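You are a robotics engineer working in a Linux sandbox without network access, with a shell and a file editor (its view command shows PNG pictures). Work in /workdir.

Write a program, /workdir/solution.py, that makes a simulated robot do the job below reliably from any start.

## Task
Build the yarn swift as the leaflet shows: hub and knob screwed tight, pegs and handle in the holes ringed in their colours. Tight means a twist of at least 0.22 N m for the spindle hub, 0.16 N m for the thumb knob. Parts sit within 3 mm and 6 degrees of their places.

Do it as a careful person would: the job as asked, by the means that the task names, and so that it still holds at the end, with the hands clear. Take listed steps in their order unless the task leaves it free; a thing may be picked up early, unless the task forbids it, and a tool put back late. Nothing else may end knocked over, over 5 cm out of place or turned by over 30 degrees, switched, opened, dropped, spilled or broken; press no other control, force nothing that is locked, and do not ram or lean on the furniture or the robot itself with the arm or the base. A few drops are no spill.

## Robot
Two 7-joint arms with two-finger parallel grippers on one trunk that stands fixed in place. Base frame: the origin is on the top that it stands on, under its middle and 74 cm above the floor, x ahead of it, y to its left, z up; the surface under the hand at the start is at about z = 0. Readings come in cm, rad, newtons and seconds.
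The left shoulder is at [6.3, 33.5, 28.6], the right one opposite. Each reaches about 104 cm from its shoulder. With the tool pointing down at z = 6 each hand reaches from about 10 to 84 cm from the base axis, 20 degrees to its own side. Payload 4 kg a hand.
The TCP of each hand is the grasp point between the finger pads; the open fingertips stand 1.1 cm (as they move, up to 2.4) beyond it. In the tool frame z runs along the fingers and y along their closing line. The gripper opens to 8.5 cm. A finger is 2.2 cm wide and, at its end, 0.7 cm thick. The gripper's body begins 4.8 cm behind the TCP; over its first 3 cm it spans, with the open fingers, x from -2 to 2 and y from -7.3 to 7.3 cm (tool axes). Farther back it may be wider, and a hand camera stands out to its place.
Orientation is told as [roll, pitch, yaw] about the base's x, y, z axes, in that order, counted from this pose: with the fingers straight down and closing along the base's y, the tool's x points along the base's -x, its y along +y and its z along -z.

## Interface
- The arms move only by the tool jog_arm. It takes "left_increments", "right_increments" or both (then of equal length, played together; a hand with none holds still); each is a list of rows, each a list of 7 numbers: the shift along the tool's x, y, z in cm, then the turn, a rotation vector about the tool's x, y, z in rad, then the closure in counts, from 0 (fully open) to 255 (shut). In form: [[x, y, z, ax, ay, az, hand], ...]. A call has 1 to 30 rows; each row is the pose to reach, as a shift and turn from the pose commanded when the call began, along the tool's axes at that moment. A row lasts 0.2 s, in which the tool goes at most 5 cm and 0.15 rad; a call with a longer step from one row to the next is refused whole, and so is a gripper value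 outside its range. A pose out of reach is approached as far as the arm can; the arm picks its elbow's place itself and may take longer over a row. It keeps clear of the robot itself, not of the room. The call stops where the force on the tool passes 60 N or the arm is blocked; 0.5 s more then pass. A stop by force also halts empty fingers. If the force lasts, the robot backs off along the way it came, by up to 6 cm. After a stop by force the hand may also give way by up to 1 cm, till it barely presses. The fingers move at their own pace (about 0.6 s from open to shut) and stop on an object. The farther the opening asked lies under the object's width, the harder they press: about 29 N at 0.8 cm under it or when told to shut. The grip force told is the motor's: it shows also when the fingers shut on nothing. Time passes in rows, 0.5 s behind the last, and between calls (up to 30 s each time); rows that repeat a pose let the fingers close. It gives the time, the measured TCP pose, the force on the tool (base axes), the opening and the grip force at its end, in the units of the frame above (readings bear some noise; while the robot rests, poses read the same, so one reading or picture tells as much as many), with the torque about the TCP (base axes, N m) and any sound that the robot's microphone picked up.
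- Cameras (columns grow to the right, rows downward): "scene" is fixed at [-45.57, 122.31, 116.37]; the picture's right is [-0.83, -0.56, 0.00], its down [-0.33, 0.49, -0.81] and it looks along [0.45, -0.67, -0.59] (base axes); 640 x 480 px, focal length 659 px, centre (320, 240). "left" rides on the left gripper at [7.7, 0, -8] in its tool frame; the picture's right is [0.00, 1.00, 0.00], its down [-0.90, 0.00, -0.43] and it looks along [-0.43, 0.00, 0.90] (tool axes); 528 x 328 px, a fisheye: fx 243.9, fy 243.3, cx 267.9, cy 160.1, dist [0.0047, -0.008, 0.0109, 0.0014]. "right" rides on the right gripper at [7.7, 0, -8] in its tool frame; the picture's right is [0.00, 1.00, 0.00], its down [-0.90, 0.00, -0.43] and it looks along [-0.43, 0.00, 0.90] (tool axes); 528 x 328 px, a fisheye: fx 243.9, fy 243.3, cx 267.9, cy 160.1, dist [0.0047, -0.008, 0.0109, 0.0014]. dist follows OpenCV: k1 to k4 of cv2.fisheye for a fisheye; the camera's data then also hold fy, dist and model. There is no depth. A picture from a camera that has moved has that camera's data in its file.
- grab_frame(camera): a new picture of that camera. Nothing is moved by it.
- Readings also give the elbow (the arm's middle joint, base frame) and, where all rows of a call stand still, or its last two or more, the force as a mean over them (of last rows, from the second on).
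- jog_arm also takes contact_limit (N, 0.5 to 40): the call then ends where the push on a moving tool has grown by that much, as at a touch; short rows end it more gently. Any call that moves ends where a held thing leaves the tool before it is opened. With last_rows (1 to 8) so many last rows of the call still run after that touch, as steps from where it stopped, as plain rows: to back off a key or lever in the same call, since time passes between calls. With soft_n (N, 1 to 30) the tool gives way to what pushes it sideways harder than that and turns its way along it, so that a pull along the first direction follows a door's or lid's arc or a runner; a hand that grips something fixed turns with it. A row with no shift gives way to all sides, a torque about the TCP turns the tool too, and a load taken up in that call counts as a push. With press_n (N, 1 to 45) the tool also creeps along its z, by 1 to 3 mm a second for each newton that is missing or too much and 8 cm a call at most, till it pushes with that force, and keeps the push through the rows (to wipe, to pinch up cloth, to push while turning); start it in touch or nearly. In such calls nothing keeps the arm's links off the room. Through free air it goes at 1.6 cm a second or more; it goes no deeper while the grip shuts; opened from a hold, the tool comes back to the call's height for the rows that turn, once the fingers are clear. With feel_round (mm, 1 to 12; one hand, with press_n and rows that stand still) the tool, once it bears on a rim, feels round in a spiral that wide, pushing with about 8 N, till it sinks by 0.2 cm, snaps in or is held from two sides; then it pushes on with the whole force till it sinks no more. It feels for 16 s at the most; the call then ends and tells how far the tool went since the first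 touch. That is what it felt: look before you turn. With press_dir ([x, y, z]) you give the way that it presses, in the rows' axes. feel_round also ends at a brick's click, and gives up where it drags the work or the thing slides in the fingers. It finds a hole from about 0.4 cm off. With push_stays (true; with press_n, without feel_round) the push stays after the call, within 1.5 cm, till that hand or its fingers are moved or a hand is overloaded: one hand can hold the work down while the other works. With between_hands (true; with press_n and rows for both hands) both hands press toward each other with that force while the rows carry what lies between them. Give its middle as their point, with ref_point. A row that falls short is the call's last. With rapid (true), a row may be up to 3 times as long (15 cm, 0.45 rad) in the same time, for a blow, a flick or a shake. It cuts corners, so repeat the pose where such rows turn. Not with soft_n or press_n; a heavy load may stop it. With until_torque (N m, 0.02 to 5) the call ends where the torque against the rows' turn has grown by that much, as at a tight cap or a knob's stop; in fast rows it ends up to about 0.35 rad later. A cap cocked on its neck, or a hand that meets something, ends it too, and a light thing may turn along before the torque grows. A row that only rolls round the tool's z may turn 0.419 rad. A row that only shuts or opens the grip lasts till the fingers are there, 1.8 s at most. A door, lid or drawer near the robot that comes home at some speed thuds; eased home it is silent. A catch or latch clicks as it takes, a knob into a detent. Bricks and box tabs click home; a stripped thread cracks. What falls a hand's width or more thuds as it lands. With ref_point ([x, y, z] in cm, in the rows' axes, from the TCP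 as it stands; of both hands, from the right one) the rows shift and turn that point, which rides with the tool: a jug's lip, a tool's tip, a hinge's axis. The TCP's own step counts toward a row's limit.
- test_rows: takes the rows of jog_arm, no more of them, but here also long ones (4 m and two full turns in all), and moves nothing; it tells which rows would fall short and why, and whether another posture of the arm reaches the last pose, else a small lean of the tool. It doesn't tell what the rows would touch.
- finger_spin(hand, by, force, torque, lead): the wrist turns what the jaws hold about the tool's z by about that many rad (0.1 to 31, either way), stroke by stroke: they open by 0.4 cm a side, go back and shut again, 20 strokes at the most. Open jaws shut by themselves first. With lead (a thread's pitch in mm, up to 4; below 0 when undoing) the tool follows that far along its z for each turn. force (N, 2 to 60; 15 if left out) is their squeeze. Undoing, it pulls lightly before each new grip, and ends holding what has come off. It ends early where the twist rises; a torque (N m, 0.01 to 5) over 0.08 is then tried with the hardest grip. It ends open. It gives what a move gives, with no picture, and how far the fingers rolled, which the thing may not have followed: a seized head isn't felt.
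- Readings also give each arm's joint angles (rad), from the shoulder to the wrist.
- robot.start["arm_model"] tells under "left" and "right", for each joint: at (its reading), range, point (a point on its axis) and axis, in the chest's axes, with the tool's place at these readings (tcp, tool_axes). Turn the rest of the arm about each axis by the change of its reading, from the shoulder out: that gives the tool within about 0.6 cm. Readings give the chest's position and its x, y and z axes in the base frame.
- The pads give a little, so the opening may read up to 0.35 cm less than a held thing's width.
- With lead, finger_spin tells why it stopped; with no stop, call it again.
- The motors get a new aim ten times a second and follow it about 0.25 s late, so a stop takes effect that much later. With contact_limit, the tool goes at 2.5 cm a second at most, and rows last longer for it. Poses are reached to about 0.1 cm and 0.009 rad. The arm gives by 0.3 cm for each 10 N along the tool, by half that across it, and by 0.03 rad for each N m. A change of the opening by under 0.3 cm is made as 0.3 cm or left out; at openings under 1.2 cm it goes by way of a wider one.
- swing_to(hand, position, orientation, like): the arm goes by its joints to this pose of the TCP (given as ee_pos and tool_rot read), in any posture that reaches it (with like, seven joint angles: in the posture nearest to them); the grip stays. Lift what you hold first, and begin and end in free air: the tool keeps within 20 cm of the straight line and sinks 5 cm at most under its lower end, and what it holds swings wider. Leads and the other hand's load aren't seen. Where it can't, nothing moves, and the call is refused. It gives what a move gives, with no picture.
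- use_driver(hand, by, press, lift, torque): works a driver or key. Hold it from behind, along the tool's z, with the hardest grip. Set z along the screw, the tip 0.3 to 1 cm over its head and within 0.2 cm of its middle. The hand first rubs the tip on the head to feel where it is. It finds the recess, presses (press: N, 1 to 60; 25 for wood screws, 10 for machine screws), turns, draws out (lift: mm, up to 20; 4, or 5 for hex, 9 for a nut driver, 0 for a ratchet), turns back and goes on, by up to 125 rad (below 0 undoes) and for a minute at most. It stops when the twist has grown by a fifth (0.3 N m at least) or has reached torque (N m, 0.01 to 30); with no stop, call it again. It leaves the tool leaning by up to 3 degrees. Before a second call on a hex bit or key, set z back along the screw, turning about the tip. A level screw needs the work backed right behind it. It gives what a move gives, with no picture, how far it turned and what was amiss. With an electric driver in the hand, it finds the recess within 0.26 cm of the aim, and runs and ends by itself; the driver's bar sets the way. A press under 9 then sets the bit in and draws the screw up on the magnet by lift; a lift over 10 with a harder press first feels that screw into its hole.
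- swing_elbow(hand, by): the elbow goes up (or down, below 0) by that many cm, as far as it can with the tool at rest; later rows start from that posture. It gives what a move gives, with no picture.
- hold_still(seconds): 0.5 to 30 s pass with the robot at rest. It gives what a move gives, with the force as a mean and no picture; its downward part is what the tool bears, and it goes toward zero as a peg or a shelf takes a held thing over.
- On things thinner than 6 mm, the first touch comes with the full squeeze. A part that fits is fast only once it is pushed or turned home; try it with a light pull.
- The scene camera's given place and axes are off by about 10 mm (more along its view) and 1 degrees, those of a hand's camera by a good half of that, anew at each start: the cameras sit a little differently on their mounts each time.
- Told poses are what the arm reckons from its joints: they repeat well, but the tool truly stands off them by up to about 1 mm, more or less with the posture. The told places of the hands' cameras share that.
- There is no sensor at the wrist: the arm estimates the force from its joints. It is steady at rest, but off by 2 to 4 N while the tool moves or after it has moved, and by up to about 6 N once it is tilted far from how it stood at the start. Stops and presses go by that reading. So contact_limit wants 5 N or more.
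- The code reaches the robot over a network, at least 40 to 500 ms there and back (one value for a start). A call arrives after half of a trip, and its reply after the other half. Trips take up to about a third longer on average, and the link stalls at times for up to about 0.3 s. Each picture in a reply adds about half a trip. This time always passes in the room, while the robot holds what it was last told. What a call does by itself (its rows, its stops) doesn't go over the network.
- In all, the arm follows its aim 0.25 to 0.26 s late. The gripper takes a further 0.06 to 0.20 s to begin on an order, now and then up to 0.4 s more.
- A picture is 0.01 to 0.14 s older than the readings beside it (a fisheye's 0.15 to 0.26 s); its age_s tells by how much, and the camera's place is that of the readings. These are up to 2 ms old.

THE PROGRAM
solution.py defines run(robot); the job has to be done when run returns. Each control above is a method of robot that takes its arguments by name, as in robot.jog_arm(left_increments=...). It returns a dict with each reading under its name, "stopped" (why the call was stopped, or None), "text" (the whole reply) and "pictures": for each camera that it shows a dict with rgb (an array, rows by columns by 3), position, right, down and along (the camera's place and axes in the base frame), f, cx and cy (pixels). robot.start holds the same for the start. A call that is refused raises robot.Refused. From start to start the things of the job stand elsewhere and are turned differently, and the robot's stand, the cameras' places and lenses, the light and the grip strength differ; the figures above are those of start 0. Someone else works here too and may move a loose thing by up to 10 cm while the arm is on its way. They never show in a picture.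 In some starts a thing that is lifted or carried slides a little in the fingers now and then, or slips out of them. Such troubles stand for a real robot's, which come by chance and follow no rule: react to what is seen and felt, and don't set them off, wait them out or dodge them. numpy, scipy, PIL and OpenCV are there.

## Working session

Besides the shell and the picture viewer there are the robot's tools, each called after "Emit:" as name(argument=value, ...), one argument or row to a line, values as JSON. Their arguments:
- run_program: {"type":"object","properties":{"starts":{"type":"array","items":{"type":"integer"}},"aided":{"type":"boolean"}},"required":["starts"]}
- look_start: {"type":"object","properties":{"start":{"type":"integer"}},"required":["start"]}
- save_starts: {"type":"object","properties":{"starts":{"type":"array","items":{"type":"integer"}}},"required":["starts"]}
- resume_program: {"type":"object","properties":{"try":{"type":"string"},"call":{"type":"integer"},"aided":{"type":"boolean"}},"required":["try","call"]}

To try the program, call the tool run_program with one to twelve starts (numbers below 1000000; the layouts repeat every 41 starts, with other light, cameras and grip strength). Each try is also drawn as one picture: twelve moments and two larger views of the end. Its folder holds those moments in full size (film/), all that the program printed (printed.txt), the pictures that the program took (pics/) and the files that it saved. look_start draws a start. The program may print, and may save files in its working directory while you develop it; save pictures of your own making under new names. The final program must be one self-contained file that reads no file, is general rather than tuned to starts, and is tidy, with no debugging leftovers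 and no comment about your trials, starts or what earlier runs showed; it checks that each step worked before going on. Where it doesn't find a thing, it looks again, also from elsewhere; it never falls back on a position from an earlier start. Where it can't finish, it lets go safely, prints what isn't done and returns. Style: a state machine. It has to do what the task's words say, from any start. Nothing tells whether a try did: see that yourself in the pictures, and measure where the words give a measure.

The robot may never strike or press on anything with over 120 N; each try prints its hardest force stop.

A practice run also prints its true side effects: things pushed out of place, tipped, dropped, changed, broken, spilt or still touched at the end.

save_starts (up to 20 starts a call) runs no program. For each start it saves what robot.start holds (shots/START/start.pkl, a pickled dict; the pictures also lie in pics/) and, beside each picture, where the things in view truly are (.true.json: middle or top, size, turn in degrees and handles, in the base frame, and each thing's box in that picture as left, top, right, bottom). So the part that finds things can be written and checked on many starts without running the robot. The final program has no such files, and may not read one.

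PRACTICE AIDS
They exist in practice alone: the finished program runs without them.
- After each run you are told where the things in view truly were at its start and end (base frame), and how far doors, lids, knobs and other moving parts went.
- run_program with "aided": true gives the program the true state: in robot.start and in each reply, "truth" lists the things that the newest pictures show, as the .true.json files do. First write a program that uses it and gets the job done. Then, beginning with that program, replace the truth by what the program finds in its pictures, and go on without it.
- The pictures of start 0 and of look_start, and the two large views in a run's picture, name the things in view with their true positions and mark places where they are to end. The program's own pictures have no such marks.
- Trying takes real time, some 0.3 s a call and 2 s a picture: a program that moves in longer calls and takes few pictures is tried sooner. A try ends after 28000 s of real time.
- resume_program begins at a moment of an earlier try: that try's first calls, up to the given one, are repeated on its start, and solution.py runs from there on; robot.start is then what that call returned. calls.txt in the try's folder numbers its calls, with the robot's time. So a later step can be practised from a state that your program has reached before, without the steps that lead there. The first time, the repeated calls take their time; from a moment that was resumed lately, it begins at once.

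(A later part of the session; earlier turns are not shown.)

```bash
cd /workdir/src; cat e_hand.py f_plan.py
```

```text
# ---------------------------------------------------------------- the hands

WRIST, UPPER_LINK, FOREARM = 30.95, 42.1, 31.4
TWIST_LOW, TWIST_HIGH = deg(45), deg(315)
FULL_OPENING, SHUT = 8.6, 255
ROW_SHIFT, ROW_TURN, ROWS = 4.0, 0.14, 30


def densify(poses, shift=ROW_SHIFT, angle=ROW_TURN):
    """The path after its first pose, in steps no longer than a row may be."""
    steps = []
    for a, b in zip(poses, poses[1:]):
        way, spin = b[:3, 3] - a[:3, 3], rotvec(inverse(a) @ b)
        count = int(max(norm(way) / shift, norm(spin) / angle)) + 1
        steps += [pose(a[:3, 3] + way * k / count, a[:3, :3] @ turn(spin * k / count)) for k in range(1, count + 1)]
    return steps


class Hand:
    """One arm with its gripper and its camera."""

    def __init__(self, robot, side, readings):
        self.robot, self.side, self.readings = robot, side, readings
        self.sign = 1 if side == "left" else -1
        self.base = np.array([*robot.start["arm_model"][side]["point"][0][:2], 0.0])
        self.shoulder = self.base + UP * robot.start["chest position"][2]
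        self.closure = 0
        self.load, self.hold = None, None
        self.told_mount = inverse(self.pose) @ camera_pose(robot.start["pictures"][side])
        self.correction, self.table_tint = np.eye(4), None

    def reading(self, name):
        return np.array(self.readings[f"{self.side}_{name}"])

    @property
    def pose(self):
        return pose(self.reading("ee_pos"), Rotation.from_euler("xyz", self.reading("tool_rot")).as_matrix() @ TOOL_DOWN)

    @property
    def opening(self):
        return float(self.reading("width"))

    def look(self, labelled=True):
        picture = self.robot.grab_frame(camera=self.side)
        DEV["truth"] = picture.get("truth"); DEV["pics"].append({**picture["pictures"][self.side], "hand": self.side, "truth": DEV["truth"], "st": {k: v for k, v in self.readings.items() if k not in ("pictures", "arm_model", "truth")}, "t": DEV["t"], "correction": self.correction, "parts": [(p.name, p.pose) for p in DEV["scene"].things]})  # dev
        view = View(picture["pictures"][self.side], self)
        return view.label() if labelled else view

    # The arm's own coordinates of a tool pose: azimuth and radius about its base, height, twist, lean and bank.
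    # The twist is the yaw counted from the azimuth; the last joint limits it to less than a full turn.

    def coordinates(self, T):
        yaw, lean, bank = tool_angles(T)
        out = T[:3, 3] - self.base
        return np.array([azimuth(out), norm(out[:2]), out[2], (yaw - azimuth(out)) % (2 * np.pi), lean, bank])

    def place_of(self, coordinates):
        direction, radius, height, twist, lean, bank = coordinates
        return tool_pose(self.base + heading(direction) * radius + UP * height, direction + twist, lean, bank)

    @property
    def here(self):
        """The present coordinates, the twist unwrapped as the last joint stands."""
        coordinates = self.coordinates(self.pose)
        twist = np.pi - self.sign * self.reading("joint angles")[6]
        coordinates[3] = twist + wrap(coordinates[3] - twist)
        return coordinates

    def strain(self, T):
        """How awkward a pose is for the arm with its elbow up; infinite out of reach."""
        out = T[:3, 3] - WRIST * T[:3, 2] - self.shoulder
        distance, radius, direction = norm(out), norm(out[:2]), azimuth(out)
        if not 24.5 < distance < 72 or radius < 18 or T[2, 2] > -0.45:
            return np.inf
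        dip = np.arctan2(out[2], radius) - np.arccos((FOREARM ** 2 + distance ** 2 - UPPER_LINK ** 2) / (2 * FOREARM * distance))
        forward, side = heading(direction), heading(direction + np.pi / 2)
        forearm, under = forward * np.cos(dip) + UP * np.sin(dip), forward * np.sin(dip) - UP * np.cos(dip)
        bend = np.arccos(np.clip(forearm @ T[:3, 2], -1, 1))
        strain = np.inf
        for branch in (1, -1) if bend < deg(110) else ():
            roll = np.arctan2(branch * side @ T[:3, 2], branch * under @ T[:3, 2])
            hinge = side * np.cos(roll) - under * np.sin(roll)
            twist = abs(np.arctan2(-hinge @ T[:3, 0], -hinge @ T[:3, 1]))
            if abs(roll) < deg(125 if branch > 0 else 50) and twist < deg(152):
                excess = [(distance - 64) / 5, (31 - distance) / 4, (twist - deg(110)) / deg(25), (abs(roll) - deg(30)) / deg(50)]
                strain = min(strain, np.sum(np.maximum(excess, 0) ** 2) + (branch < 0))
        return strain

    def rows(self, poses):
        rows, start, last = [], inverse(self.pose), np.zeros(3)
        for T in poses:
            spin = rotvec(start @ T)
            last = min(spin, spin * (1 - 2 * np.pi / max(norm(spin), 1e-9)), key=lambda option: norm(option - last))
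            rows.append([*map(float, (start @ T)[:3, 3]), *map(float, last), self.closure])
        return rows

    def reaches(self, poses):
        """Whether the robot finds the whole path in reach."""
        picks = np.unique(np.linspace(0, len(poses) - 1, ROWS).round().astype(int))
        try:
            text = self.robot.test_rows(**{f"{self.side}_increments": self.rows([poses[k] for k in picks])})["text"]
        except self.robot.Refused as refusal:
            note("test_rows refused", refusal)  # dev
            return False
        if "every row is in reach" not in text: note("test_rows", text[:300])  # dev
        return "every row is in reach" in text

    def jog(self, rows, **options):
        return jog({self: rows}, **options)

    def follow(self, poses, shift=ROW_SHIFT, angle=ROW_TURN):
        """Move through free air, and come to rest."""
        follow({self: densify([self.pose, *poses], shift, angle)})

    def probe(self, T, force, shift=0.3):
        """Move to the pose, but stop at a touch; returns how far the tool stands above it."""
        for first in range(3):
            poses = densify([self.pose, T], shift)
            if self.jog(self.rows(poses[:ROWS]), contact_limit=force) or len(poses) <= ROWS:
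                break
        return self.pose[2, 3] - T[2, 3]

    def open(self, opening):
        """Set the opening, without moving the tool."""
        self.load = None
        closure = int(np.clip(round(SHUT * (1 - opening / FULL_OPENING)), 0, SHUT))
        if closure != self.closure:
            self.closure = closure
            self.jog([[0] * 6 + [closure]])

    def grip(self, part, width):
        """Shut the fingers on the part, and check that they stop at its width."""
        self.closure = SHUT
        self.jog([[0] * 6 + [SHUT]])
        if not -0.45 < self.opening - width < 0.4:
            raise Trouble(f"the fingers found {self.opening:.1f} cm where the {part.name} is {width:.1f} cm wide")
        self.load, self.hold, part.hole = part, inverse(self.pose) @ part.pose, None

    def carried(self):
        """Check that the load is still between the fingers, and update its pose."""
        if self.load:
            self.load.pose = self.pose @ self.hold
            if self.opening < 0.45:
                part, self.load = self.load, None
                part.lose()
                raise Trouble(f"the {part.name} slipped out of the fingers")


def jog(rows, **options):
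    """One call of jog_arm, with rows for one hand or both; returns why it ended early, or None."""
    first = next(iter(rows))
    reply = first.robot.jog_arm(**{f"{hand.side}_increments": rows[hand] for hand in rows}, **options)
    first.readings.update(reply)
    DEV["t"] = reply["time_s"]  # dev
    extra = [l.split("; the commanded")[0][:130] for l in reply["text"].split("\n") if not l.startswith(("time_s", "left_", "right_", "chest", "left joints", "right joints", "stops so far")) and "as much as was asked" not in l]  # dev
    if extra: note("   |", extra, "z", first.pose[2, 3], "F", first.reading("ft_force"))  # dev
    for hand in rows:
        hand.carried()
    return reply["stopped"] or ("out of reach" if "out of reach" in reply["text"] else None)


def follow(paths):
    """Play the hands' paths together, with two rows of rest at the end."""
    count = max(map(len, paths.values())) + 2
    for first in range(0, count, ROWS):
        picks = range(first, min(first + ROWS, count))
        stop = jog({hand: hand.rows([path[min(k, len(path) - 1)] for k in picks]) for hand, path in paths.items()})
        if stop:
            raise Trouble(f"the arm stopped short ({stop})")

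# ---------------------------------------------------------------- the leaflet's steps

class Step(NamedTuple):
    part: str
    on: str  # the part by which its place is told
    place: np.ndarray
    entry: float = 0.0  # how far above its place it first meets the work
    thread: float = 0.0  # how far above its place it rests before it is screwed down
    tight: float = 0.0


HUB_TOP = FOOT_HEIGHT + HUB_HEIGHT
ARM_LEVEL = HUB_TOP + RING_HEIGHT
KNOB_LEVEL = ARM_LEVEL + ARM_HEIGHT + RING_HEIGHT
SPINDLE_TOP = FOOT_HEIGHT + SPINDLE_LENGTH

STEPS = [
    Step("studded foot bar", "site", np.eye(4)),
    Step("cross foot bar", "studded foot bar", flat_pose(0, 0, 0, np.pi / 2), STUD_TOP - FOOT_HEIGHT / 2),
    Step("spindle hub", "studded foot bar", flat_pose(0, 0, FOOT_HEIGHT), STUD_TOP - FOOT_HEIGHT, 0.7, 0.22),
    Step("bearing ring", "studded foot bar", flat_pose(0, 0, HUB_TOP), SPINDLE_TOP - HUB_TOP),
    Step("lower arm", "studded foot bar", flat_pose(0, 0, ARM_LEVEL), SPINDLE_TOP - ARM_LEVEL),
    Step("upper arm", "lower arm", flat_pose(0, 0, 0, np.pi / 2), SPINDLE_TOP - ARM_LEVEL - ARM_HEIGHT / 2),
    Step("bearing ring", "studded foot bar", flat_pose(0, 0, KNOB_LEVEL - RING_HEIGHT), SPINDLE_TOP - KNOB_LEVEL + RING_HEIGHT),
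    Step("thumb knob", "studded foot bar", flat_pose(0, 0, KNOB_LEVEL), SPINDLE_TOP - KNOB_LEVEL, 0.85, 0.16),
    *[Step("skein peg", arm, flat_pose(side * PEG_HOLE, 0, ARM_HEIGHT - TENON), TENON)
      for arm in ("lower arm", "upper arm") for side in (1, -1)],
    Step("winding handle", "upper arm", flat_pose(HANDLE_HOLE, 0, ARM_HEIGHT - TENON), TENON),
]

# The half sizes that the four bars cover, seen from above in the site's axes, in the order in which they are built.
FOOTPRINTS = {"studded foot bar": (13, 1.8), "cross foot bar": (1.8, 13), "lower arm": (20, 1.5), "upper arm": (1.5, 20)}
# How many of these bars are built while a thing still has to be kept clear of them; four for all others.
BARS_BEFORE = {"studded foot bar": 0, "cross foot bar": 1, "spindle hub": 2, "lower arm": 2, "peg block": 2, "upper arm": 3}


# ---------------------------------------------------------------- grasps

# Each part's width between the pads, and the levels on the standing part between which the pads hold it.
GRIPS = {"studded foot bar": (3.6, 0.5, 2.7), "cross foot bar": (3.6, 0.5, 2.7), "lower arm": (3.0, 0.35, 2.2),
         "upper arm": (3.0, 0.35, 2.2), "spindle hub": (3.58, 1.3, 3.0), "bearing ring": (3.1, 0.1, 0.8),
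         "thumb knob": (3.4, 0.3, 1.9), "skein peg": (1.4, 3.6, 7.0), "winding handle": (2.2, 2.7, 4.7)}
LYING_GRIPS = {"spindle hub": (1.7, 1.4), "bearing ring": (0.4, 0.6), "thumb knob": (1.2, 0.9), "skein peg": (5.0, 1.0),
               "winding handle": (3.7, 1.0)}
LYING_LEANS = {-45: 0.8, -35: 0.3, -28: 1.5, -15: 0.5, 0: 0.0, 15: 0.5, 45: 0.3, 55: 0.0}
LOOK_HEIGHT, TIPPING = 7.0, deg(50)


class Grasp(NamedTuple):
    tool: np.ndarray
    width: float
    cost: float


class Move(NamedTuple):
    """A part, who takes it and how, and where it is to go."""
    part: Part
    hand: Hand
    hold: np.ndarray  # the part's pose in the tool frame
    width: float
    opening: float
    goal: np.ndarray = None


def pad_pose(centre, yaw, lean, width, lowest, band):
    """The tool pose whose pads reach down to the lowest level and, within the band of levels, are centred on the point."""
    x, z = np.meshgrid(np.linspace(-1.1, 1.1, 23), fingertip(width) - np.linspace(0, 3.0, 31))
    T = tool_pose((0, 0, 0), yaw, lean)
    pad = apply(T, np.c_[x.ravel(), 0 * x.ravel(), z.ravel()])
    lift = lowest - pad[:, 2].min()
    middle = pad[(band[0] <= pad[:, 2] + lift) & (pad[:, 2] + lift <= band[1])].mean(0)
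    return shifted(T, (centre[0] - middle[0], centre[1] - middle[1], lift))


def grasps(part):
    """The ways to take hold of the part as it lies."""
    level = Part(part.name, resting(part.shape, levelled(part), 0, 0))
    return [grasp._replace(tool=part.pose @ inverse(level.pose) @ grasp.tool) for grasp in level_grasps(level)]


def level_grasps(part):
    """The grasps of a part that rests on the table; a bar that has to be tipped over is held by its upper edges only."""
    width, low, high = GRIPS[part.name]
    origin, axis = part.pose[:3, 3], part.pose[:3, 2]
    if part.shape.is_turned and abs(axis[2]) < 0.7:
        along, depth = LYING_GRIPS[part.name]
        centre = origin + along * axis
        return [Grasp(pad_pose(centre, azimuth(axis) + flip, deg(lean), width, max(0.12, centre[2] - depth), centre[2] + np.array([-0.2, 0.2])),
                      width, cost) for flip in (0, np.pi) for lean, cost in LYING_LEANS.items()]
    if not part.shape.is_turned:
        if not part.upright:
            width = width if abs(axis[2]) > 0.7 else part.shape.boxes[0, 1, 2]
            high = apply(part.pose, part.shape.solids[0].corners)[:, 2].max()
            low = high - 1.1
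        ways = [(part.middle + heading(part.yaw + flip) * offset, part.yaw + flip, lean, cost + (lean / 22) ** 2)
                for flip in (0, np.pi) for offset, cost in ((3.5, 0), (5.0, 0.7), (-3.5, 1.0), (7.0, 3.0), (-6.0, 3.0)) for lean in (0, -15, 15, -30, 30)]
    else:
        yaws = part.yaw + deg(np.arange(0, 360, 45 if part.name == "thumb knob" else 15))
        leans = (0, -15, 15, -28, 28, -40, 40) if axis[2] > 0 else (-45, 45, -35, 55)
        ways = [(origin, yaw, lean, (lean / 20) ** 2 * (axis[2] > 0)) for yaw in yaws for lean in leans]
    return [Grasp(pad_pose(centre, yaw, deg(lean), width, low, (low, high)), width, cost) for centre, yaw, lean, cost in ways]


def righted(T, angle=0.0):
    """The rotation of T after the least turn that leaves its z axis at that angle from the vertical."""
    axis = np.cross(T[:3, 2], UP)
    return turn(axis / max(norm(axis), 1e-9) * (np.arctan2(norm(axis), T[2, 2]) - angle)) @ T[:3, :3]


def is_tipped(part, T):
    """Whether the pose has a bar on one of its long edges, about to fall over."""
    return not part.shape.is_turned and 0.5 < abs(T[2, 1]) < 0.87


def box_gap(boxes, T, points, limit):
    """The least distance, up to the limit, from the boxes at pose T to the points (x, y, z and a margin of their own)."""
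    local = (points[:, :3] - T[:3, 3]) @ T[:3, :3]
    near = ((local > boxes[:, 0].min(0) - limit - 1) & (local < boxes[:, 1].max(0) + limit + 1)).all(1)
    outside = np.maximum(np.maximum(boxes[:, None, 0] - local[near], local[near] - boxes[:, None, 1]), 0)
    return (norm(outside) - points[near, 3]).min(initial=limit)


def box_corners(boxes, T):
< truncated lines 295-341 >
...t("leaflet"), Part("peg block")
        self.fixtures = [self.leaflet, Part("trunk", np.eye(4))] + [Part("arm base", pose(hand.base)) for hand in hands]
        self.loose, self.built, self.todo = [Part(step.part) for step in STEPS], [], list(STEPS)

    @property
    def things(self):
        return [part for part in [*self.fixtures, self.block, *self.loose, *self.built] if part.pose is not None]

    def part(self, name):
        return next(part for part in self.built + self.loose if part.name == name)

    def place(self, step):
        return (self.site if step.on == "site" else self.part(step.on).pose) @ step.place

    def lift(self, part, step):
        """How far the part stands above the step's place; infinite unless it is upright and right over it."""
        place = self.place(step)
        off = part.pose[:3, 3] - place[:3, 3]
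        in_line = part.shape.is_turned or abs(wrap(part.yaw - azimuth(place[:, 0]), np.pi)) < deg(5)
        return off[2] if in_line and part.upright and norm(off[:2]) < 0.35 and off[2] > -0.4 else np.inf

    def on_table(self, points, margin=0.0):
        return (np.abs((points[..., :2] - self.table[:2, 3]) @ self.table[:2, :2]) < TABLE_HALF - margin).all(-1)

    def obstacles(self, without=None):
        clouds = [(part.cloud, 0.7 * (part in self.fixtures)) for part in self.things if part is not without]
        return np.vstack([np.c_[cloud, np.full(len(cloud), margin)] for cloud, margin in clouds])

    def gap(self, boxes, T, obstacles, limit=2.0):
        """The room round the boxes at pose T: to the obstacles, the wall and whatever stands beside the table."""
        corners = apply(inverse(self.table), box_corners(boxes, T))
        beside = np.maximum(TABLE_HALF[1] + 14 - np.abs(corners[:, 1]), corners[:, 2] - 28)
        return min(box_gap(boxes, T, obstacles, limit), TABLE_HALF[0] - 2 - corners[:, 0].max(), beside.min())

    def shaft_gap(self, tool, opening, obstacles):
        """The room that the gripper has on its way straight down to the pose."""
        boxes = gripper_boxes(opening)
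        return min(self.gap(boxes, shifted(tool, UP * lift), obstacles) for lift in (0.4, 2.5, 5.0, 8.0))

    def grip_room(self, part, grasp, obstacles):
        """The cost and the opening with which the fingers best get round the part."""
        boxes = gripper_boxes(grasp.width)
        own = np.c_[part.cloud, np.zeros(len(part.cloud))]
        if box_corners(boxes[[1, 2, 3, 5, 6, 7, 8, 9, 10, 11]], grasp.tool)[:, 2].min() < 0.1 or box_gap(boxes[8:], grasp.tool, own, 1) < 0.1:
            return np.inf, 0
        best = (np.inf, 0)
        for spare, cost in ((1.8, 0), (1.0, 0.8), (0.45, 3.0)):
            if cost < best[0]:
                best = min(best, (cost + crowding(self.shaft_gap(grasp.tool, grasp.width + spare, obstacles)), grasp.width + spare))
        return best

    def drop_room(self, move, obstacles):
        """The cost of the gripper's closeness to other things where it lets go."""
        tool = move.goal @ inverse(move.hold)
        lowest = box_corners(gripper_boxes(move.width), tool)[:, 2].min()
        return crowding(self.shaft_gap(tool, move.width + 0.8, obstacles)) + (np.inf if lowest < -0.9 else max(0, -3 * lowest))

    def goal_costs(self, move, goals):
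        """The move once for each goal (cost, pose) that the hand can bring the part to, with its cost."""
        for cost, goal in goals:
            tool = goal @ inverse(move.hold)
            cost += move.hand.strain(tool) if abs(tool[2, 1]) < 0.25 or is_tipped(move.part, goal) else np.inf
            if cost < np.inf:
                yield cost + max(0, tool[2, 2] + 0.7) * 3, move._replace(goal=goal)

    def moves(self, part, goals, busy, straight=False):
        """The ways to bring the part to one of the goals, the cheapest first; busy is the hand that is at work."""
        obstacles, queue, order, rooms, given = self.obstacles(part), [], itertools.count(), {}, []

        def push(cost, *entry):
            if cost < np.inf:
                heapq.heappush(queue, (cost, next(order), *entry))

        for index, grasp in enumerate(grasps(part)):
            hold = inverse(grasp.tool) @ part.pose
            for hand in self.hands if not straight or hold[2, 2] < -0.995 else ():
                strain = max(hand.strain(grasp.tool), hand.strain(shifted(grasp.tool, UP * LOOK_HEIGHT)))
                travel = 0.15 * abs(hand.coordinates(grasp.tool)[3] - hand.here[3]) + 0.5 * (hand is not busy)
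                push(grasp.cost + strain + travel, "grip", (index, hand), Move(part, hand, hold, grasp.width, 0), grasp)
        while queue:
            cost, _, stage, key, move, grasp = heapq.heappop(queue)
            if stage == "grip":
                if key[0] not in rooms:
                    rooms[key[0]] = self.grip_room(part, grasp, obstacles)
                push(cost + rooms[key[0]][0], "goal", key, move._replace(opening=rooms[key[0]][1]), grasp)
            elif stage == "goal":
                twist = move.hand.coordinates(grasp.tool)[3]
                for extra, option in self.goal_costs(move, goals):
                    end_twist = move.hand.coordinates(option.goal @ inverse(move.hold))[3]
                    extra += 0.15 * abs(end_twist - twist) + 2 * straight * max(0, deg(225) - end_twist)
                    push(cost + extra, "drop", key, option, grasp)
            elif given.count(key) >= 2:
                continue
            elif stage == "drop":
                push(cost + self.drop_room(move, obstacles), "ready", key, move, grasp)
            else:
                given.append(key)
                DEV["cost"] = cost  # dev
                yield move

    def seats(self, step, part):
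        """The poses (cost, pose) in which the part counts as fitted."""
        place = shifted(self.place(step), UP * step.thread)
        if part.shape.is_turned:
            return [(0.0, pose(place[:3, 3], turn(UP * yaw) @ righted(part.pose))) for yaw in deg(np.arange(0, 360, 15))]
        seats = [place, place @ flat_pose(0, 0, 0, np.pi)]
        crank = np.array([HANDLE_HOLE, 0, 0])
        return [(min(3.0, *(ease(hand, apply(T, crank)) for hand in self.hands)) * (part.name == "upper arm"), T) for T in seats]

    def spots(self, part, lying=False, count=8):
        """Poses (cost, pose) on the table in which the part is out of the way and easy to take up again.

        A turned part is stood upright; if it stands on its head, or is to stay lying, it is laid on its side.
        A bar with the wrong side up is set on an edge, from which it can fall over towards the right one.
        """
        if not part.shape.is_turned:
            level = turn(-UP * part.yaw) @ levelled(part)
            tipped = [turn([roll, 0, 0]) @ level for roll in (-TIPPING, TIPPING)]
            rotations = [level] if level[2, 2] > 0.7 else [R for R in tipped if R[2, 2] > level[2, 2]]
            yaws, spins = deg(np.arange(0, 180, 15)), (0, np.pi)
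        else:
            if part.pose[2, 2] < -0.7:
                rotations = [part.pose[:3, :3] @ turn(heading(a) * np.pi / 2) for a in deg(np.arange(0, 360, 45))]
            else:
                rotations = [righted(part.pose, np.pi / 2 * lying)]
            yaws, spins = [0.0], deg(np.arange(0, 360, 30))
        model = Part(part.name, resting(part.shape, rotations[0], 0, 0))
        points = rim(model)
        if part.shape.is_turned:
            points = np.vstack([[heading(a)[:2] * norm(points).max() for a in deg(np.arange(0, 360, 45))], (0, 0)])
        x, y, yaw = (a.ravel() for a in np.meshgrid(np.arange(6, 66, 2.0), np.arange(-60, 61, 2.0), yaws))
        c, s = np.cos(yaw)[:, None], np.sin(yaw)[:, None]
        world = np.dstack([x[:, None] + c * points[:, 0] - s * points[:, 1], y[:, None] + s * points[:, 0] + c * points[:, 1]])
        free = self.distances(world, part).min(1)
        room = room_left(part.name, (world - self.site[:2, 3]) @ self.site[:2, :2], bars_before(part.name))
        eases = np.array([ease(hand, world[:, -1]) for hand in self.hands])
        cost = (norm(world[:, -1] - part.middle[:2]) / 25 + (np.maximum(0, 7 - free) / 3) ** 2 + np.maximum(0, 2 - room) / 2
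                + eases.min(0) + np.minimum(eases.max(0), 4) / 4)
        cost[(free < 2.5) | (room < 0.3) | ~self.on_table(world, 4).all(1)] = np.inf
        goals = []
        for _ in range(count):
            k = cost.argmin()
            if cost[k] < np.inf:
                goals += [(cost[k], resting(part.shape, turn(UP * (yaw[k] + spin)) @ R, x[k], y[k])) for R in rotations for spin in spins]
                cost[np.hypot(x - x[k], y - y[k]) + 10 * np.abs(wrap(yaw - yaw[k], np.pi)) < 7] = np.inf
        obstacles = self.obstacles(part)
        return [(cost + self.righting_cost(Part(part.name, T), obstacles), T) for cost, T in goals] if lying else goals

    def righting_cost(self, part, obstacles):
        """The cost of the best grasp with which a lying part can be stood upright."""
        steep = [(grasp.cost + min(hand.strain(grasp.tool) for hand in self.hands), grasp) for grasp in grasps(part)
                 if grasp.tool[:3, 2] @ part.pose[:3, 2] < -0.55]
        cost, grasp = min(steep, key=lambda entry: entry[0])
        return 2 * (cost + self.grip_room(part, grasp, obstacles)[0]) if cost < 2 else np.inf

    def distances(self, points, without):
        """How far each point lies from the nearest thing, seen from above."""
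        def cells(points):
            return tuple(np.moveaxis(np.clip(2 * points[..., :2] + 200, 0, 399).astype(int), -1, 0))

        free = np.ones((400, 400), np.uint8)
        free[cells(self.obstacles(without))] = 0
        return cv2.distanceTransform(free, cv2.DIST_L2, 5)[cells(points)] / 2

    def best_site(self):
        """Where to build: in easy reach of both hands, with room for the arms and little to clear away."""
        bar = self.part("studded foot bar")
        grid = np.meshgrid(np.arange(20, 47, 1.5), np.arange(-27, 28, 1.5), deg(np.arange(0, 180, 10)))
        x, y, yaw = (np.r_[own, values.ravel()] for own, values in zip((*bar.pose[:2, 3], bar.yaw), grid))
        centre, along, across = np.c_[x, y], np.c_[np.cos(yaw), np.sin(yaw)], np.c_[-np.sin(yaw), np.cos(yaw)]
        cost = np.r_[0 if bar.upright else np.inf, np.full(len(x) - 1, 1.5)] + sum(np.minimum(ease(hand, centre), 8) for hand in self.hands)
        holes = [centre + side * PEG_HOLE * way for side in (-1, 1) for way in (along, across)]
        peg_hands = [hand for hand in self.hands if ease(hand, self.block.middle) < np.inf] or self.hands
        cost += sum(np.minimum(np.min([ease(hand, hole) for hand in peg_hands], 0), 8) for hole in holes) / 2
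        cost += sum(30 * ~self.on_table(centre + side * 15 * way) for side in (-1, 1) for way in (along, across))
        rings = []
        for part in self.things:
            away = rim(part)[None] - centre[:, None]
            local = np.dstack([np.sum(away * along[:, None], 2), np.sum(away * across[:, None], 2)])
            room = room_left(part.name, local, bars_before(part.name))
            if part.name == "bearing ring":
                rings.append(room)
                room = room_left(part.name, local, bars_before("spindle hub"))
            if part in self.loose and part.name != "skein peg":
                cost += (room < 0) * (3 + part.shape.size[0] / 10) + 0.1 * np.clip(2 - room, 0, 2)
            else:
                cost += 10 * np.maximum(0, -room)
                cost += (part is not self.block) * np.maximum(0, 22 - norm(away).min(1)) ** 2 / 8
        cost += 3 * (np.max(rings, 0) < 0)
        k = cost.argmin()
        note("site", x[k], y[k], np.degrees(yaw[k]), "cost", cost[k], "stays" * int(k == 0))  # dev
        return flat_pose(x[k], y[k], 0, yaw[k]), k == 0

    def room_of(self, part, bars):
        return room_left(part.name, (rim(part) - self.site[:2, 3]) @ self.site[:2, :2], bars)

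    def blockers(self, step):
        """The loose parts that have to be cleared away before the step."""
        return [part for part in self.loose if step.part in bars_before(part.name) and part.pose is not None and part.hole is None
                and self.room_of(part, [step.part]) < -0.7]

    def route(self, hand, start, end, opening, load=None, hold=None):
        """Tool poses that lead from start to end (the hand's coordinates) over and round everything; None if none do."""
        obstacles, boxes = self.obstacles(load), gripper_boxes(opening)

        def is_free(coordinates, margin=1.5):
            T = hand.place_of(coordinates)
            bodies = [(boxes, T)] + ([(load.shape.boxes, T @ hold)] if load else [])
            return all(box_corners(*body)[:, 2].min() > margin and self.gap(*body, obstacles) > margin for body in bodies)

        def at(coordinates, height):
            return np.r_[coordinates[:2], max(coordinates[2], height), coordinates[3:]]

        def clear_above(coordinates):
            return next((c for c in (at(coordinates, coordinates[2] + lift) for lift in (*range(8), *range(8, 26, 2))) if is_free(c, 1.9)), coordinates)

        def is_good(way):
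            strains = (hand.strain(hand.place_of(c)) for c in way[::2])
            return all(strain < np.inf for strain in itertools.dropwhile(np.isinf, strains)) and all(map(is_free, way[1::2]))

        if load:
            way = np.array([clear_above(c) for c in between([start, end])])
            apart = np.abs(np.subtract.outer(*[np.arange(len(way))] * 2))
            way[:, 2] = (way[:, 2] - 1.5 * apart).max(1)
            if is_good(way) and all(map(is_free, way[2:-1:2])):
                return [hand.place_of(c) for c in [*way, end]]
        first, last = clear_above(start), clear_above(end)
        options = []
        for height in (0, 10, 14, 18, 22, 27, 32, 38):
            options.append((height, [at(first, height), at(last, height)]))
            for share, radius in itertools.product((0.5, 0.1, 0.9), (40, 32, 50)):
                via = [np.array([start[0] + share * (end[0] - start[0]), radius, height, twist, 0, 0]) for twist in (start[3], end[3])]
                options.append((height + 12, [at(first, min(height, first[2] + 5)), *via, at(last, min(height, last[2] + 5))]))
        for _, keys in sorted(options, key=lambda option: option[0]):
            way = between(keys)
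            if is_good(way):
                return [hand.place_of(c) for c in [*way, end]]
        return None


def between(keys):
    """Hand coordinates that lead evenly from one key to the next, about a row apart."""
    way = [keys[0]]
    for a, b in zip(keys, keys[1:]):
        change = b - a
        shift = norm(np.array([change[0] * max(a[1], b[1]), change[1], change[2]]))
        angle = norm(np.array([change[0] + change[3], change[4], change[5]]))
        count = int(max(shift / (0.9 * ROW_SHIFT), angle / (0.9 * ROW_TURN))) + 1
        way += [a + change * k / count for k in range(1, count + 1)]
    return way
```

```bash
cd /workdir/src; cat g_watch.py z_dev.py; cat ../dev/t10.py
```

```text
# ---------------------------------------------------------------- keeping the scene up to date

BARS = ("upper arm", "lower arm", "studded foot bar", "cross foot bar")
SEARCH_ORDER = (*BARS[:2], "peg block", *BARS[2:], "spindle hub", "thumb knob", "winding handle", "bearing ring", "skein peg")
NUDGED = (0.3, 0.3, 0, 0, 0, 0.05)
IN_HAND = (0.15, 0.1, 0.15, 0.003, 0.03, 0.003)
SLID_IN_HAND = (1.0, 0.1, 1.0, 0.01, 0.3, 0.01)


class Lookout:
    """Brings the scene in line with the pictures."""

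    def __init__(self, scene):
        self.scene = scene
        self.block_holes = BLOCK_HOLES[:4]

    @property
    def lost(self):
        scene = self.scene
        pegs_due = [part for part in scene.loose if part.name == "skein peg" and part.last_seen is None]
        parts = [part for part in [scene.block, *scene.loose] if part.pose is None and (scene.block.pose is not None or part not in pegs_due)]
        return sorted(parts, key=lambda part: SEARCH_ORDER.index(part.name))

    @property
    def bars(self):
        return [part for part in self.scene.things if part.name in BARS]

    def is_plausible(self, part):
        return self.scene.on_table(part.middle, -1) and all(
            norm(other.cloud - part.middle).min() > (0.5 if part.has_fallen else 1.15) for other in self.scene.things if other is not part)

    def survey(self, views):
        """Find the table, the leaflet and the parts, correcting the cameras roughly on the way."""
        scene = self.scene
        for part in [scene.leaflet, scene.block, *scene.loose]:
            part.pose = part.last_seen = part.hole = None
        for hand in scene.hands:
            hand.table_tint = table_tint([view for view in views if view.hand is hand])
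        for view in views:
            view.label()
        self.find_room(views)
        arms = [scene.part(name) for name in BARS[:2]]
        for arm in arms:
            find(arm, views, scene.things, self.is_plausible, 0.3, stances(arm.shape)[:1])
        calibrate(self.bars, views, scene.things, (1.5, 0.8, 0.4))
        for arm in arms:
            arm.pose = None
        self.seek(views, 0.6, [part for part in self.lost if not part.shape.is_turned])
        calibrate(self.bars, views, scene.things, (0.6, 0.3))
        self.find_room(views)
        self.seek(views, 0.65)

    def find_room(self, views):
        self.scene.table = find_table(views)
        self.scene.leaflet.pose = find_leaflet(views, azimuth(self.scene.table[:, 0]))

    def seek(self, views, least, parts=None):
        """Search the views for what is lost."""
        for part in parts or self.lost:
            if part is self.scene.block:
                self.find_block(views, least)
            elif not part.has_fallen:
                find(part, views, self.scene.things, self.is_plausible, least)
                note("find", part.name, part.pose is not None and part.middle, truth(part))  # dev
            elif not self.find_in_place(part, views):
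                self.find_fallen(part, views, least)

    def find_fallen(self, part, views, least):
        """Search for a part that may lie any way up: on the table, else on something low, else on the swift's arms."""
        scene, best = self.scene, (least, None)
        for height in (0, 2.4, ARM_LEVEL + ARM_HEIGHT)[:2 + (len(scene.built) > 4)] if len(views) > 1 else ():
            rests = [shifted(stance, UP * height) for stance in stances(part.shape)]
            part.pose = None
            score = find(part, views, scene.things, self.is_plausible, best[0] + 0.04 * (height > 0), rests, ASKEW if height else ON_TABLE)
            note("find fallen", part.name, height, score, part.pose is not None and part.middle, truth(part))  # dev
            best = max(best, (score, part.pose), key=lambda entry: entry[0])
            if best[0] > 0.82:
                break
        part.pose = best[1]
        if part.pose is not None:
            settle(part, views, scene.things)
            note("   settled", part.middle, part.pose[2, :3], truth(part))  # dev

    def find_in_place(self, part, views):
        """Look for a part that was lost near its place in the swift."""
        scene, step = self.scene, self.scene.todo[0]
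        if part.name == step.part and step.entry and norm((part.last_seen - scene.place(step)[:3, 3])[:2]) < 4:
            if self.height_over(part, step, views, 0.68) is None:
                part.pose = None
        return part.pose is not None

    def find_block(self, views, least):
        """Find the peg block, and the holes in which its pegs stand."""
        scene, block = self.scene, self.scene.block
        pegs = [part for part in scene.loose if part.name == "skein peg" and part.pose is None and part.last_seen is None]
        block.shape = filled_block(self.block_holes)
        score = find(block, views, scene.things, self.is_plausible, least)
        block.shape = SHAPES["peg block"]
        note("find block", score, block.pose is not None and block.middle, truth(block))  # dev
        if block.pose is not None:
            places = {x: block.pose @ flat_pose(x, 0, BLOCK_HEIGHT - TENON) for x in BLOCK_HOLES}
            holes = sorted(places, key=lambda x: -likeness(Part("skein peg", places[x]), views, scene.things)[0])
            for peg, x in zip(pegs, holes):
                peg.pose, peg.hole = places[x], x

    def lose(self, part):
        """Mark the part as lost; the peg block and the pegs in it are lost together."""
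        if part is self.scene.block or part.hole is not None:
            pegs = [peg for peg in self.scene.loose if peg.hole is not None]
            part, self.block_holes = self.scene.block, [peg.hole for peg in pegs]
            for peg in pegs:
                peg.pose, peg.hole = None, None
        part.lose()

    def confirm(self, part, view):
        """Refine the part's pose from a close view; says whether it is there."""
        before, others = part.pose, self.scene.things
        spread = (0.5, 0.5, 0, 0, 0, 0.02 if part.name != "thumb knob" and part.shape.is_turned and part.upright else 0.2)
        matched = fit(part, [view], others, spread, (1.0, 0.4, 0.15))
        score, sight = likeness(part, [view], others)
        note("confirm", part.name, "matched", matched, "like", score, "sight", sight, "moved", part.pose[:2, 3] - before[:2, 3], truth(part))  # dev
        if matched < 0.45 or score < 0.6:
            part.pose = before
        return part.pose is not before

    def notice_changes(self, view, busy):
        """Follow the loose things near the camera, and mark those as lost whose places are bare."""
        scene = self.scene
        for part in [scene.block, *scene.loose]:
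            if part is busy or part.pose is None or part.hole is not None or norm(part.cloud[::10] - view.eye).min() > 35:
                continue
            score, sight = likeness(part, [view], scene.things)
            if sight > 0.3 and score < 0.3:
                note("gone?", part.name, score, sight, truth(part))  # dev
                self.lose(part)
            elif sight > 0.3 and part is not scene.block:
                before = part.pose
                if fit(part, [view], scene.things, NUDGED, (0.8, 0.3)) < 0.5:
                    part.pose = before

    def riders(self, arm):
        return [part for part in self.scene.built if part.name == arm or part.shape.is_turned and part.step.on == arm]

    def set_swift(self, poses):
        for part, T in zip(self.scene.built, poses):
            part.pose = T
        self.scene.site = poses[0]

    def move_swift(self, parts, motion):
        self.set_swift([motion @ part.pose if part in parts else part.pose for part in self.scene.built])

    def track_swift(self, views):
        """Refine the pose of what is built, whose arms may have turned; says whether it is there."""
        scene, built = self.scene, self.scene.built
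        if not built:
            return True
        lower, upper = self.riders("lower arm"), self.riders("upper arm")
        before = [part.pose for part in built]
        best = (0.0, before)
        for reaches, slack in (((0.5, 0.2, 0.1), 1), ((2.5, 1.0, 0.4, 0.15), 5)):
            self.set_swift(before)
            if lower and slack > 1:
                self.best_turn(lower + upper, views)
            axis = built[0].pose
            groups = [(built, axis, (0.3 * slack, 0.3 * slack, 0, 0, 0, 0.03 * slack)), (lower + upper, axis, (0, 0, 0, 0, 0, 0.1)),
                      (lower, axis, (0.02, 0.02, 0, 0, 0, 0.01)), (upper, axis, (0.02, 0.02, 0, 0, 0, 0.01))]
            matched = fit_groups(built, views, scene.things, [group for group in groups if group[0]], reaches)
            bars = [likeness(part, views, scene.things) for part in built if part.name in BARS]
            score = min([score for score, sight in bars if sight > 0.15], default=1.0)
            note("   swift matched", matched, "like", score, truth(*[p for p in built if p.name in BARS and p.name[0] != "c"]))  # dev
            if score > 0.55 and matched > max(0.45, best[0] + 0.05):
                best = (matched, [part.pose for part in built])
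            if best[0] > 0.7:
                break
        self.set_swift(best[1])
        return best[0] > 0

    def best_turn(self, parts, views):
        """Turn the parts about the spindle to where the pictures show the arms."""
        axis, scores = self.scene.built[0].pose, []
        notch = axis @ flat_pose(0, 0, 0, deg(6)) @ inverse(axis)
        self.move_swift(parts, np.linalg.matrix_power(inverse(notch), 15))
        for k in range(-14, 16):
            self.move_swift(parts, notch)
            scores.append(sum(likeness(part, views, self.scene.things)[0] for part in parts if part.name in BARS) - 0.002 * abs(k))
        self.move_swift(parts, np.linalg.matrix_power(inverse(notch), 29 - int(np.argmax(scores))))

    def find_swift(self, views):
        """Search for what is built by its uppermost bar."""
        scene = self.scene
        bar = [part for part in scene.built if part.name in BARS][-1]
        model, others = Part(bar.name), [part for part in scene.things if part not in scene.built]
        find(model, views, others, lambda part: norm(part.middle - bar.middle) < 25, 0.45, [pose(UP * bar.pose[2, 3])])
        if model.pose is None:
            return False
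        flip = np.pi * (abs(wrap(model.yaw - bar.yaw)) > np.pi / 2)
        shift = model.pose @ flat_pose(0, 0, 0, flip) @ inverse(bar.pose)
        self.move_swift(scene.built, shift)
        found = self.track_swift(views)
        if not found:
            self.move_swift(scene.built, inverse(shift))
        return found

    def measure_hold(self, hand, view):
        """Refine how the load sits between the fingers, where it may have slid or turned; says whether it is seen there."""
        part, others = hand.load, self.scene.things
        pad, before = hand.pose @ pose((0, 0, fingertip(hand.opening) - 1.0)), part.pose
        matched = fit(part, [view], others, IN_HAND, (0.4, 0.15, 0.1), pad)
        best = (matched + likeness(part, [view], others)[0], part.pose)
        first = best[0]  # dev
        if matched < 0.75:
            starts = []
            for pitch, x, z in itertools.product(deg(np.arange(-80, 81, 10)), (-0.8, 0, 0.8), (0, 0.8)):
                part.pose = pad @ motion([x, 0, z, 0, pitch, 0]) @ inverse(pad) @ before
                starts.append((likeness(part, [view], others)[0] - 0.1 * abs(pitch), part.pose))
            for _, part.pose in [best] + sorted(starts, key=lambda start: -start[0])[:4]:
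                matched = fit(part, [view], others, SLID_IN_HAND, (1.0, 0.4, 0.15), pad)
                best = max(best, (matched + likeness(part, [view], others)[0] - 0.1, part.pose), key=lambda entry: entry[0])
        part.pose = best[1]
        change = inverse(pad) @ part.pose @ inverse(before) @ pad  # dev
        note("   hold", first, best[0], "slid", change[:3, 3], np.degrees(rotvec(change)[1]), truth(part))  # dev
        hand.hold = inverse(hand.pose) @ part.pose
        return best[0] > 0.9

    def height_over(self, part, step, views, least=0.55):
        """How far the part sits above its place, on the upright line through it; None if it isn't seen there."""
        scene, starts = self.scene, []
        others = [other for other in scene.things if other is not part]
        place = scene.place(step)
        flips = (0, np.pi) if part.name == "upper arm" else deg([0, 15, 30]) if part.name == "thumb knob" else (0,)
        for lift, flip in itertools.product(np.arange(0, step.entry + 0.3, 0.5), flips):
            part.pose = place @ flat_pose(0, 0, lift, flip)
            starts.append((likeness(part, views, others)[0] - 0.03 * lift, part.pose))
        part.pose = max(starts, key=lambda start: start[0])[1]
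        spread = (0.03, 0.03, 0.5, 0.01, 0.01, 0.01 if part.shape.is_turned and part.name != "thumb knob" else 0.2)
        matched = fit(part, views, others, spread, (0.8, 0.3, 0.1), pose(part.pose[:3, 3]))
        score, sight = likeness(part, views, others)
        note("   sits", part.name, part.pose[:3, 3] - place[:3, 3], "matched", matched, "like", score, sight, truth(part))  # dev
        return part.pose[2, 3] - place[2, 3] if matched > least - 0.1 and score > least else None


import pickle, time, traceback, sys, glob, types
class Watchdog(BaseException): pass
class Guard:
    def __init__(s, robot): s.robot, s.start, s.Refused, s.t0, s.n = robot, robot.start, robot.Refused, time.time(), 0
    def __getattr__(s, name):
        def call(**kw):
            s.n += 1
            if s.n > 1500 or time.time() - s.t0 > LIMIT_REAL or DEV["t"] > LIMIT_SIM or DEV.get("troubles", 0) > LIMIT_TROUBLES:
                raise Watchdog(f"calls {s.n} real {time.time() - s.t0:.0f} sim {DEV['t']} troubles {DEV.get('troubles')}")
            reply = getattr(s.robot, name)(**kw)
            DEV["calls"] = s.n
            return reply
        return call
class Saver(pickle.Pickler):
    def persistent_id(s, o):
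        if isinstance(o, Guard): return ("robot",)
        if isinstance(o, Shape): return next((("shape", k) for k, v in SHAPES.items() if v is o), None)
        if isinstance(o, type) and globals().get(o.__name__) is o and o.__module__ == __name__: return ("class", o.__name__)
        if isinstance(o, View): return ("view",)
        if isinstance(o, Step): return ("step", next(k for k, v in enumerate(STEPS) if v is o))
class Loader(pickle.Unpickler):
    def persistent_load(s, k):
        return s.robot if k[0] == "robot" else SHAPES[k[1]] if k[0] == "shape" else globals()[k[1]] if k[0] == "class" else STEPS[k[1]] if k[0] == "step" else None
_plan = Builder.plan
def plan(self):
    try:
        for k in ("pictures", "truth"): self.hands[0].readings.pop(k, None)
        Saver(open(f"state_{DEV['t']:07.1f}.pkl", "wb")).dump(self); note("   saved, call", DEV.get("calls"), "real", time.time() - self.robot.t0)
    except Exception as e: note("save failed", repr(e))
    return _plan(self)
Builder.plan = plan
def run(robot):
    DEV["log"] = open("log.txt", "w"); robot = Guard(robot)
    try:
        if robot.start["time_s"] > 5:
            DEV["t"] = robot.start["time_s"]
            name = min(glob.glob(f"/workdir/runs/{RESUME}/state_*.pkl"), key=lambda n: abs(float(n[-11:-4]) - DEV["t"])); note(name)
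            loader = Loader(open(name, "rb")); loader.robot = robot; builder = loader.load(); builder.views = []; builder.put_off = getattr(builder, "put_off", set()); DEV["scene"] = builder.scene
            builder.hands[0].readings.update(robot.start); builder.run(State.PLAN)
        else:
            Builder(robot).run()
    except (Exception, Watchdog): note(traceback.format_exc()); print(traceback.format_exc()[-500:])
    note("END real", time.time() - robot.t0)
    pickle.dump(DEV["pics"], open("out.pkl", "wb"))
from dv import *
S=src('abcdefg'); S['DEV']['log']=sys.stdout
def test(run,name,ts,todo=1):
    o,H,at=run_views(S,run); V=[v for t in ts for v in at(t)]
    P=mparts(S,V[-1].p); S['DEV']['truth']=V[-1].p['truth']
    class Sc: pass
    sc=S['Scene'].__new__(S['Scene']); sc.table=S['flat_pose'](30,0); sc.fixtures=[]; sc.block=S['Part']('peg block'); sc.built=[]
    part=S['Part'](name); part.last_seen=np.zeros(3); sc.loose=[p for p in P if p.name!=name]+[part]
    t0=time.time(); S['Lookout'](sc).find_fallen(part,V,0.6); print('took',round(time.time()-t0,1))
test('026_start28','cross foot bar',[162.5,167.8,173.4])
test('026_start0','lower arm',[556.7,562.9,569.8])
test('026_start0','upper arm',[647.6,653.6,641.6])
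test('026_start28','spindle hub',[162.5,167.8,173.4])
```

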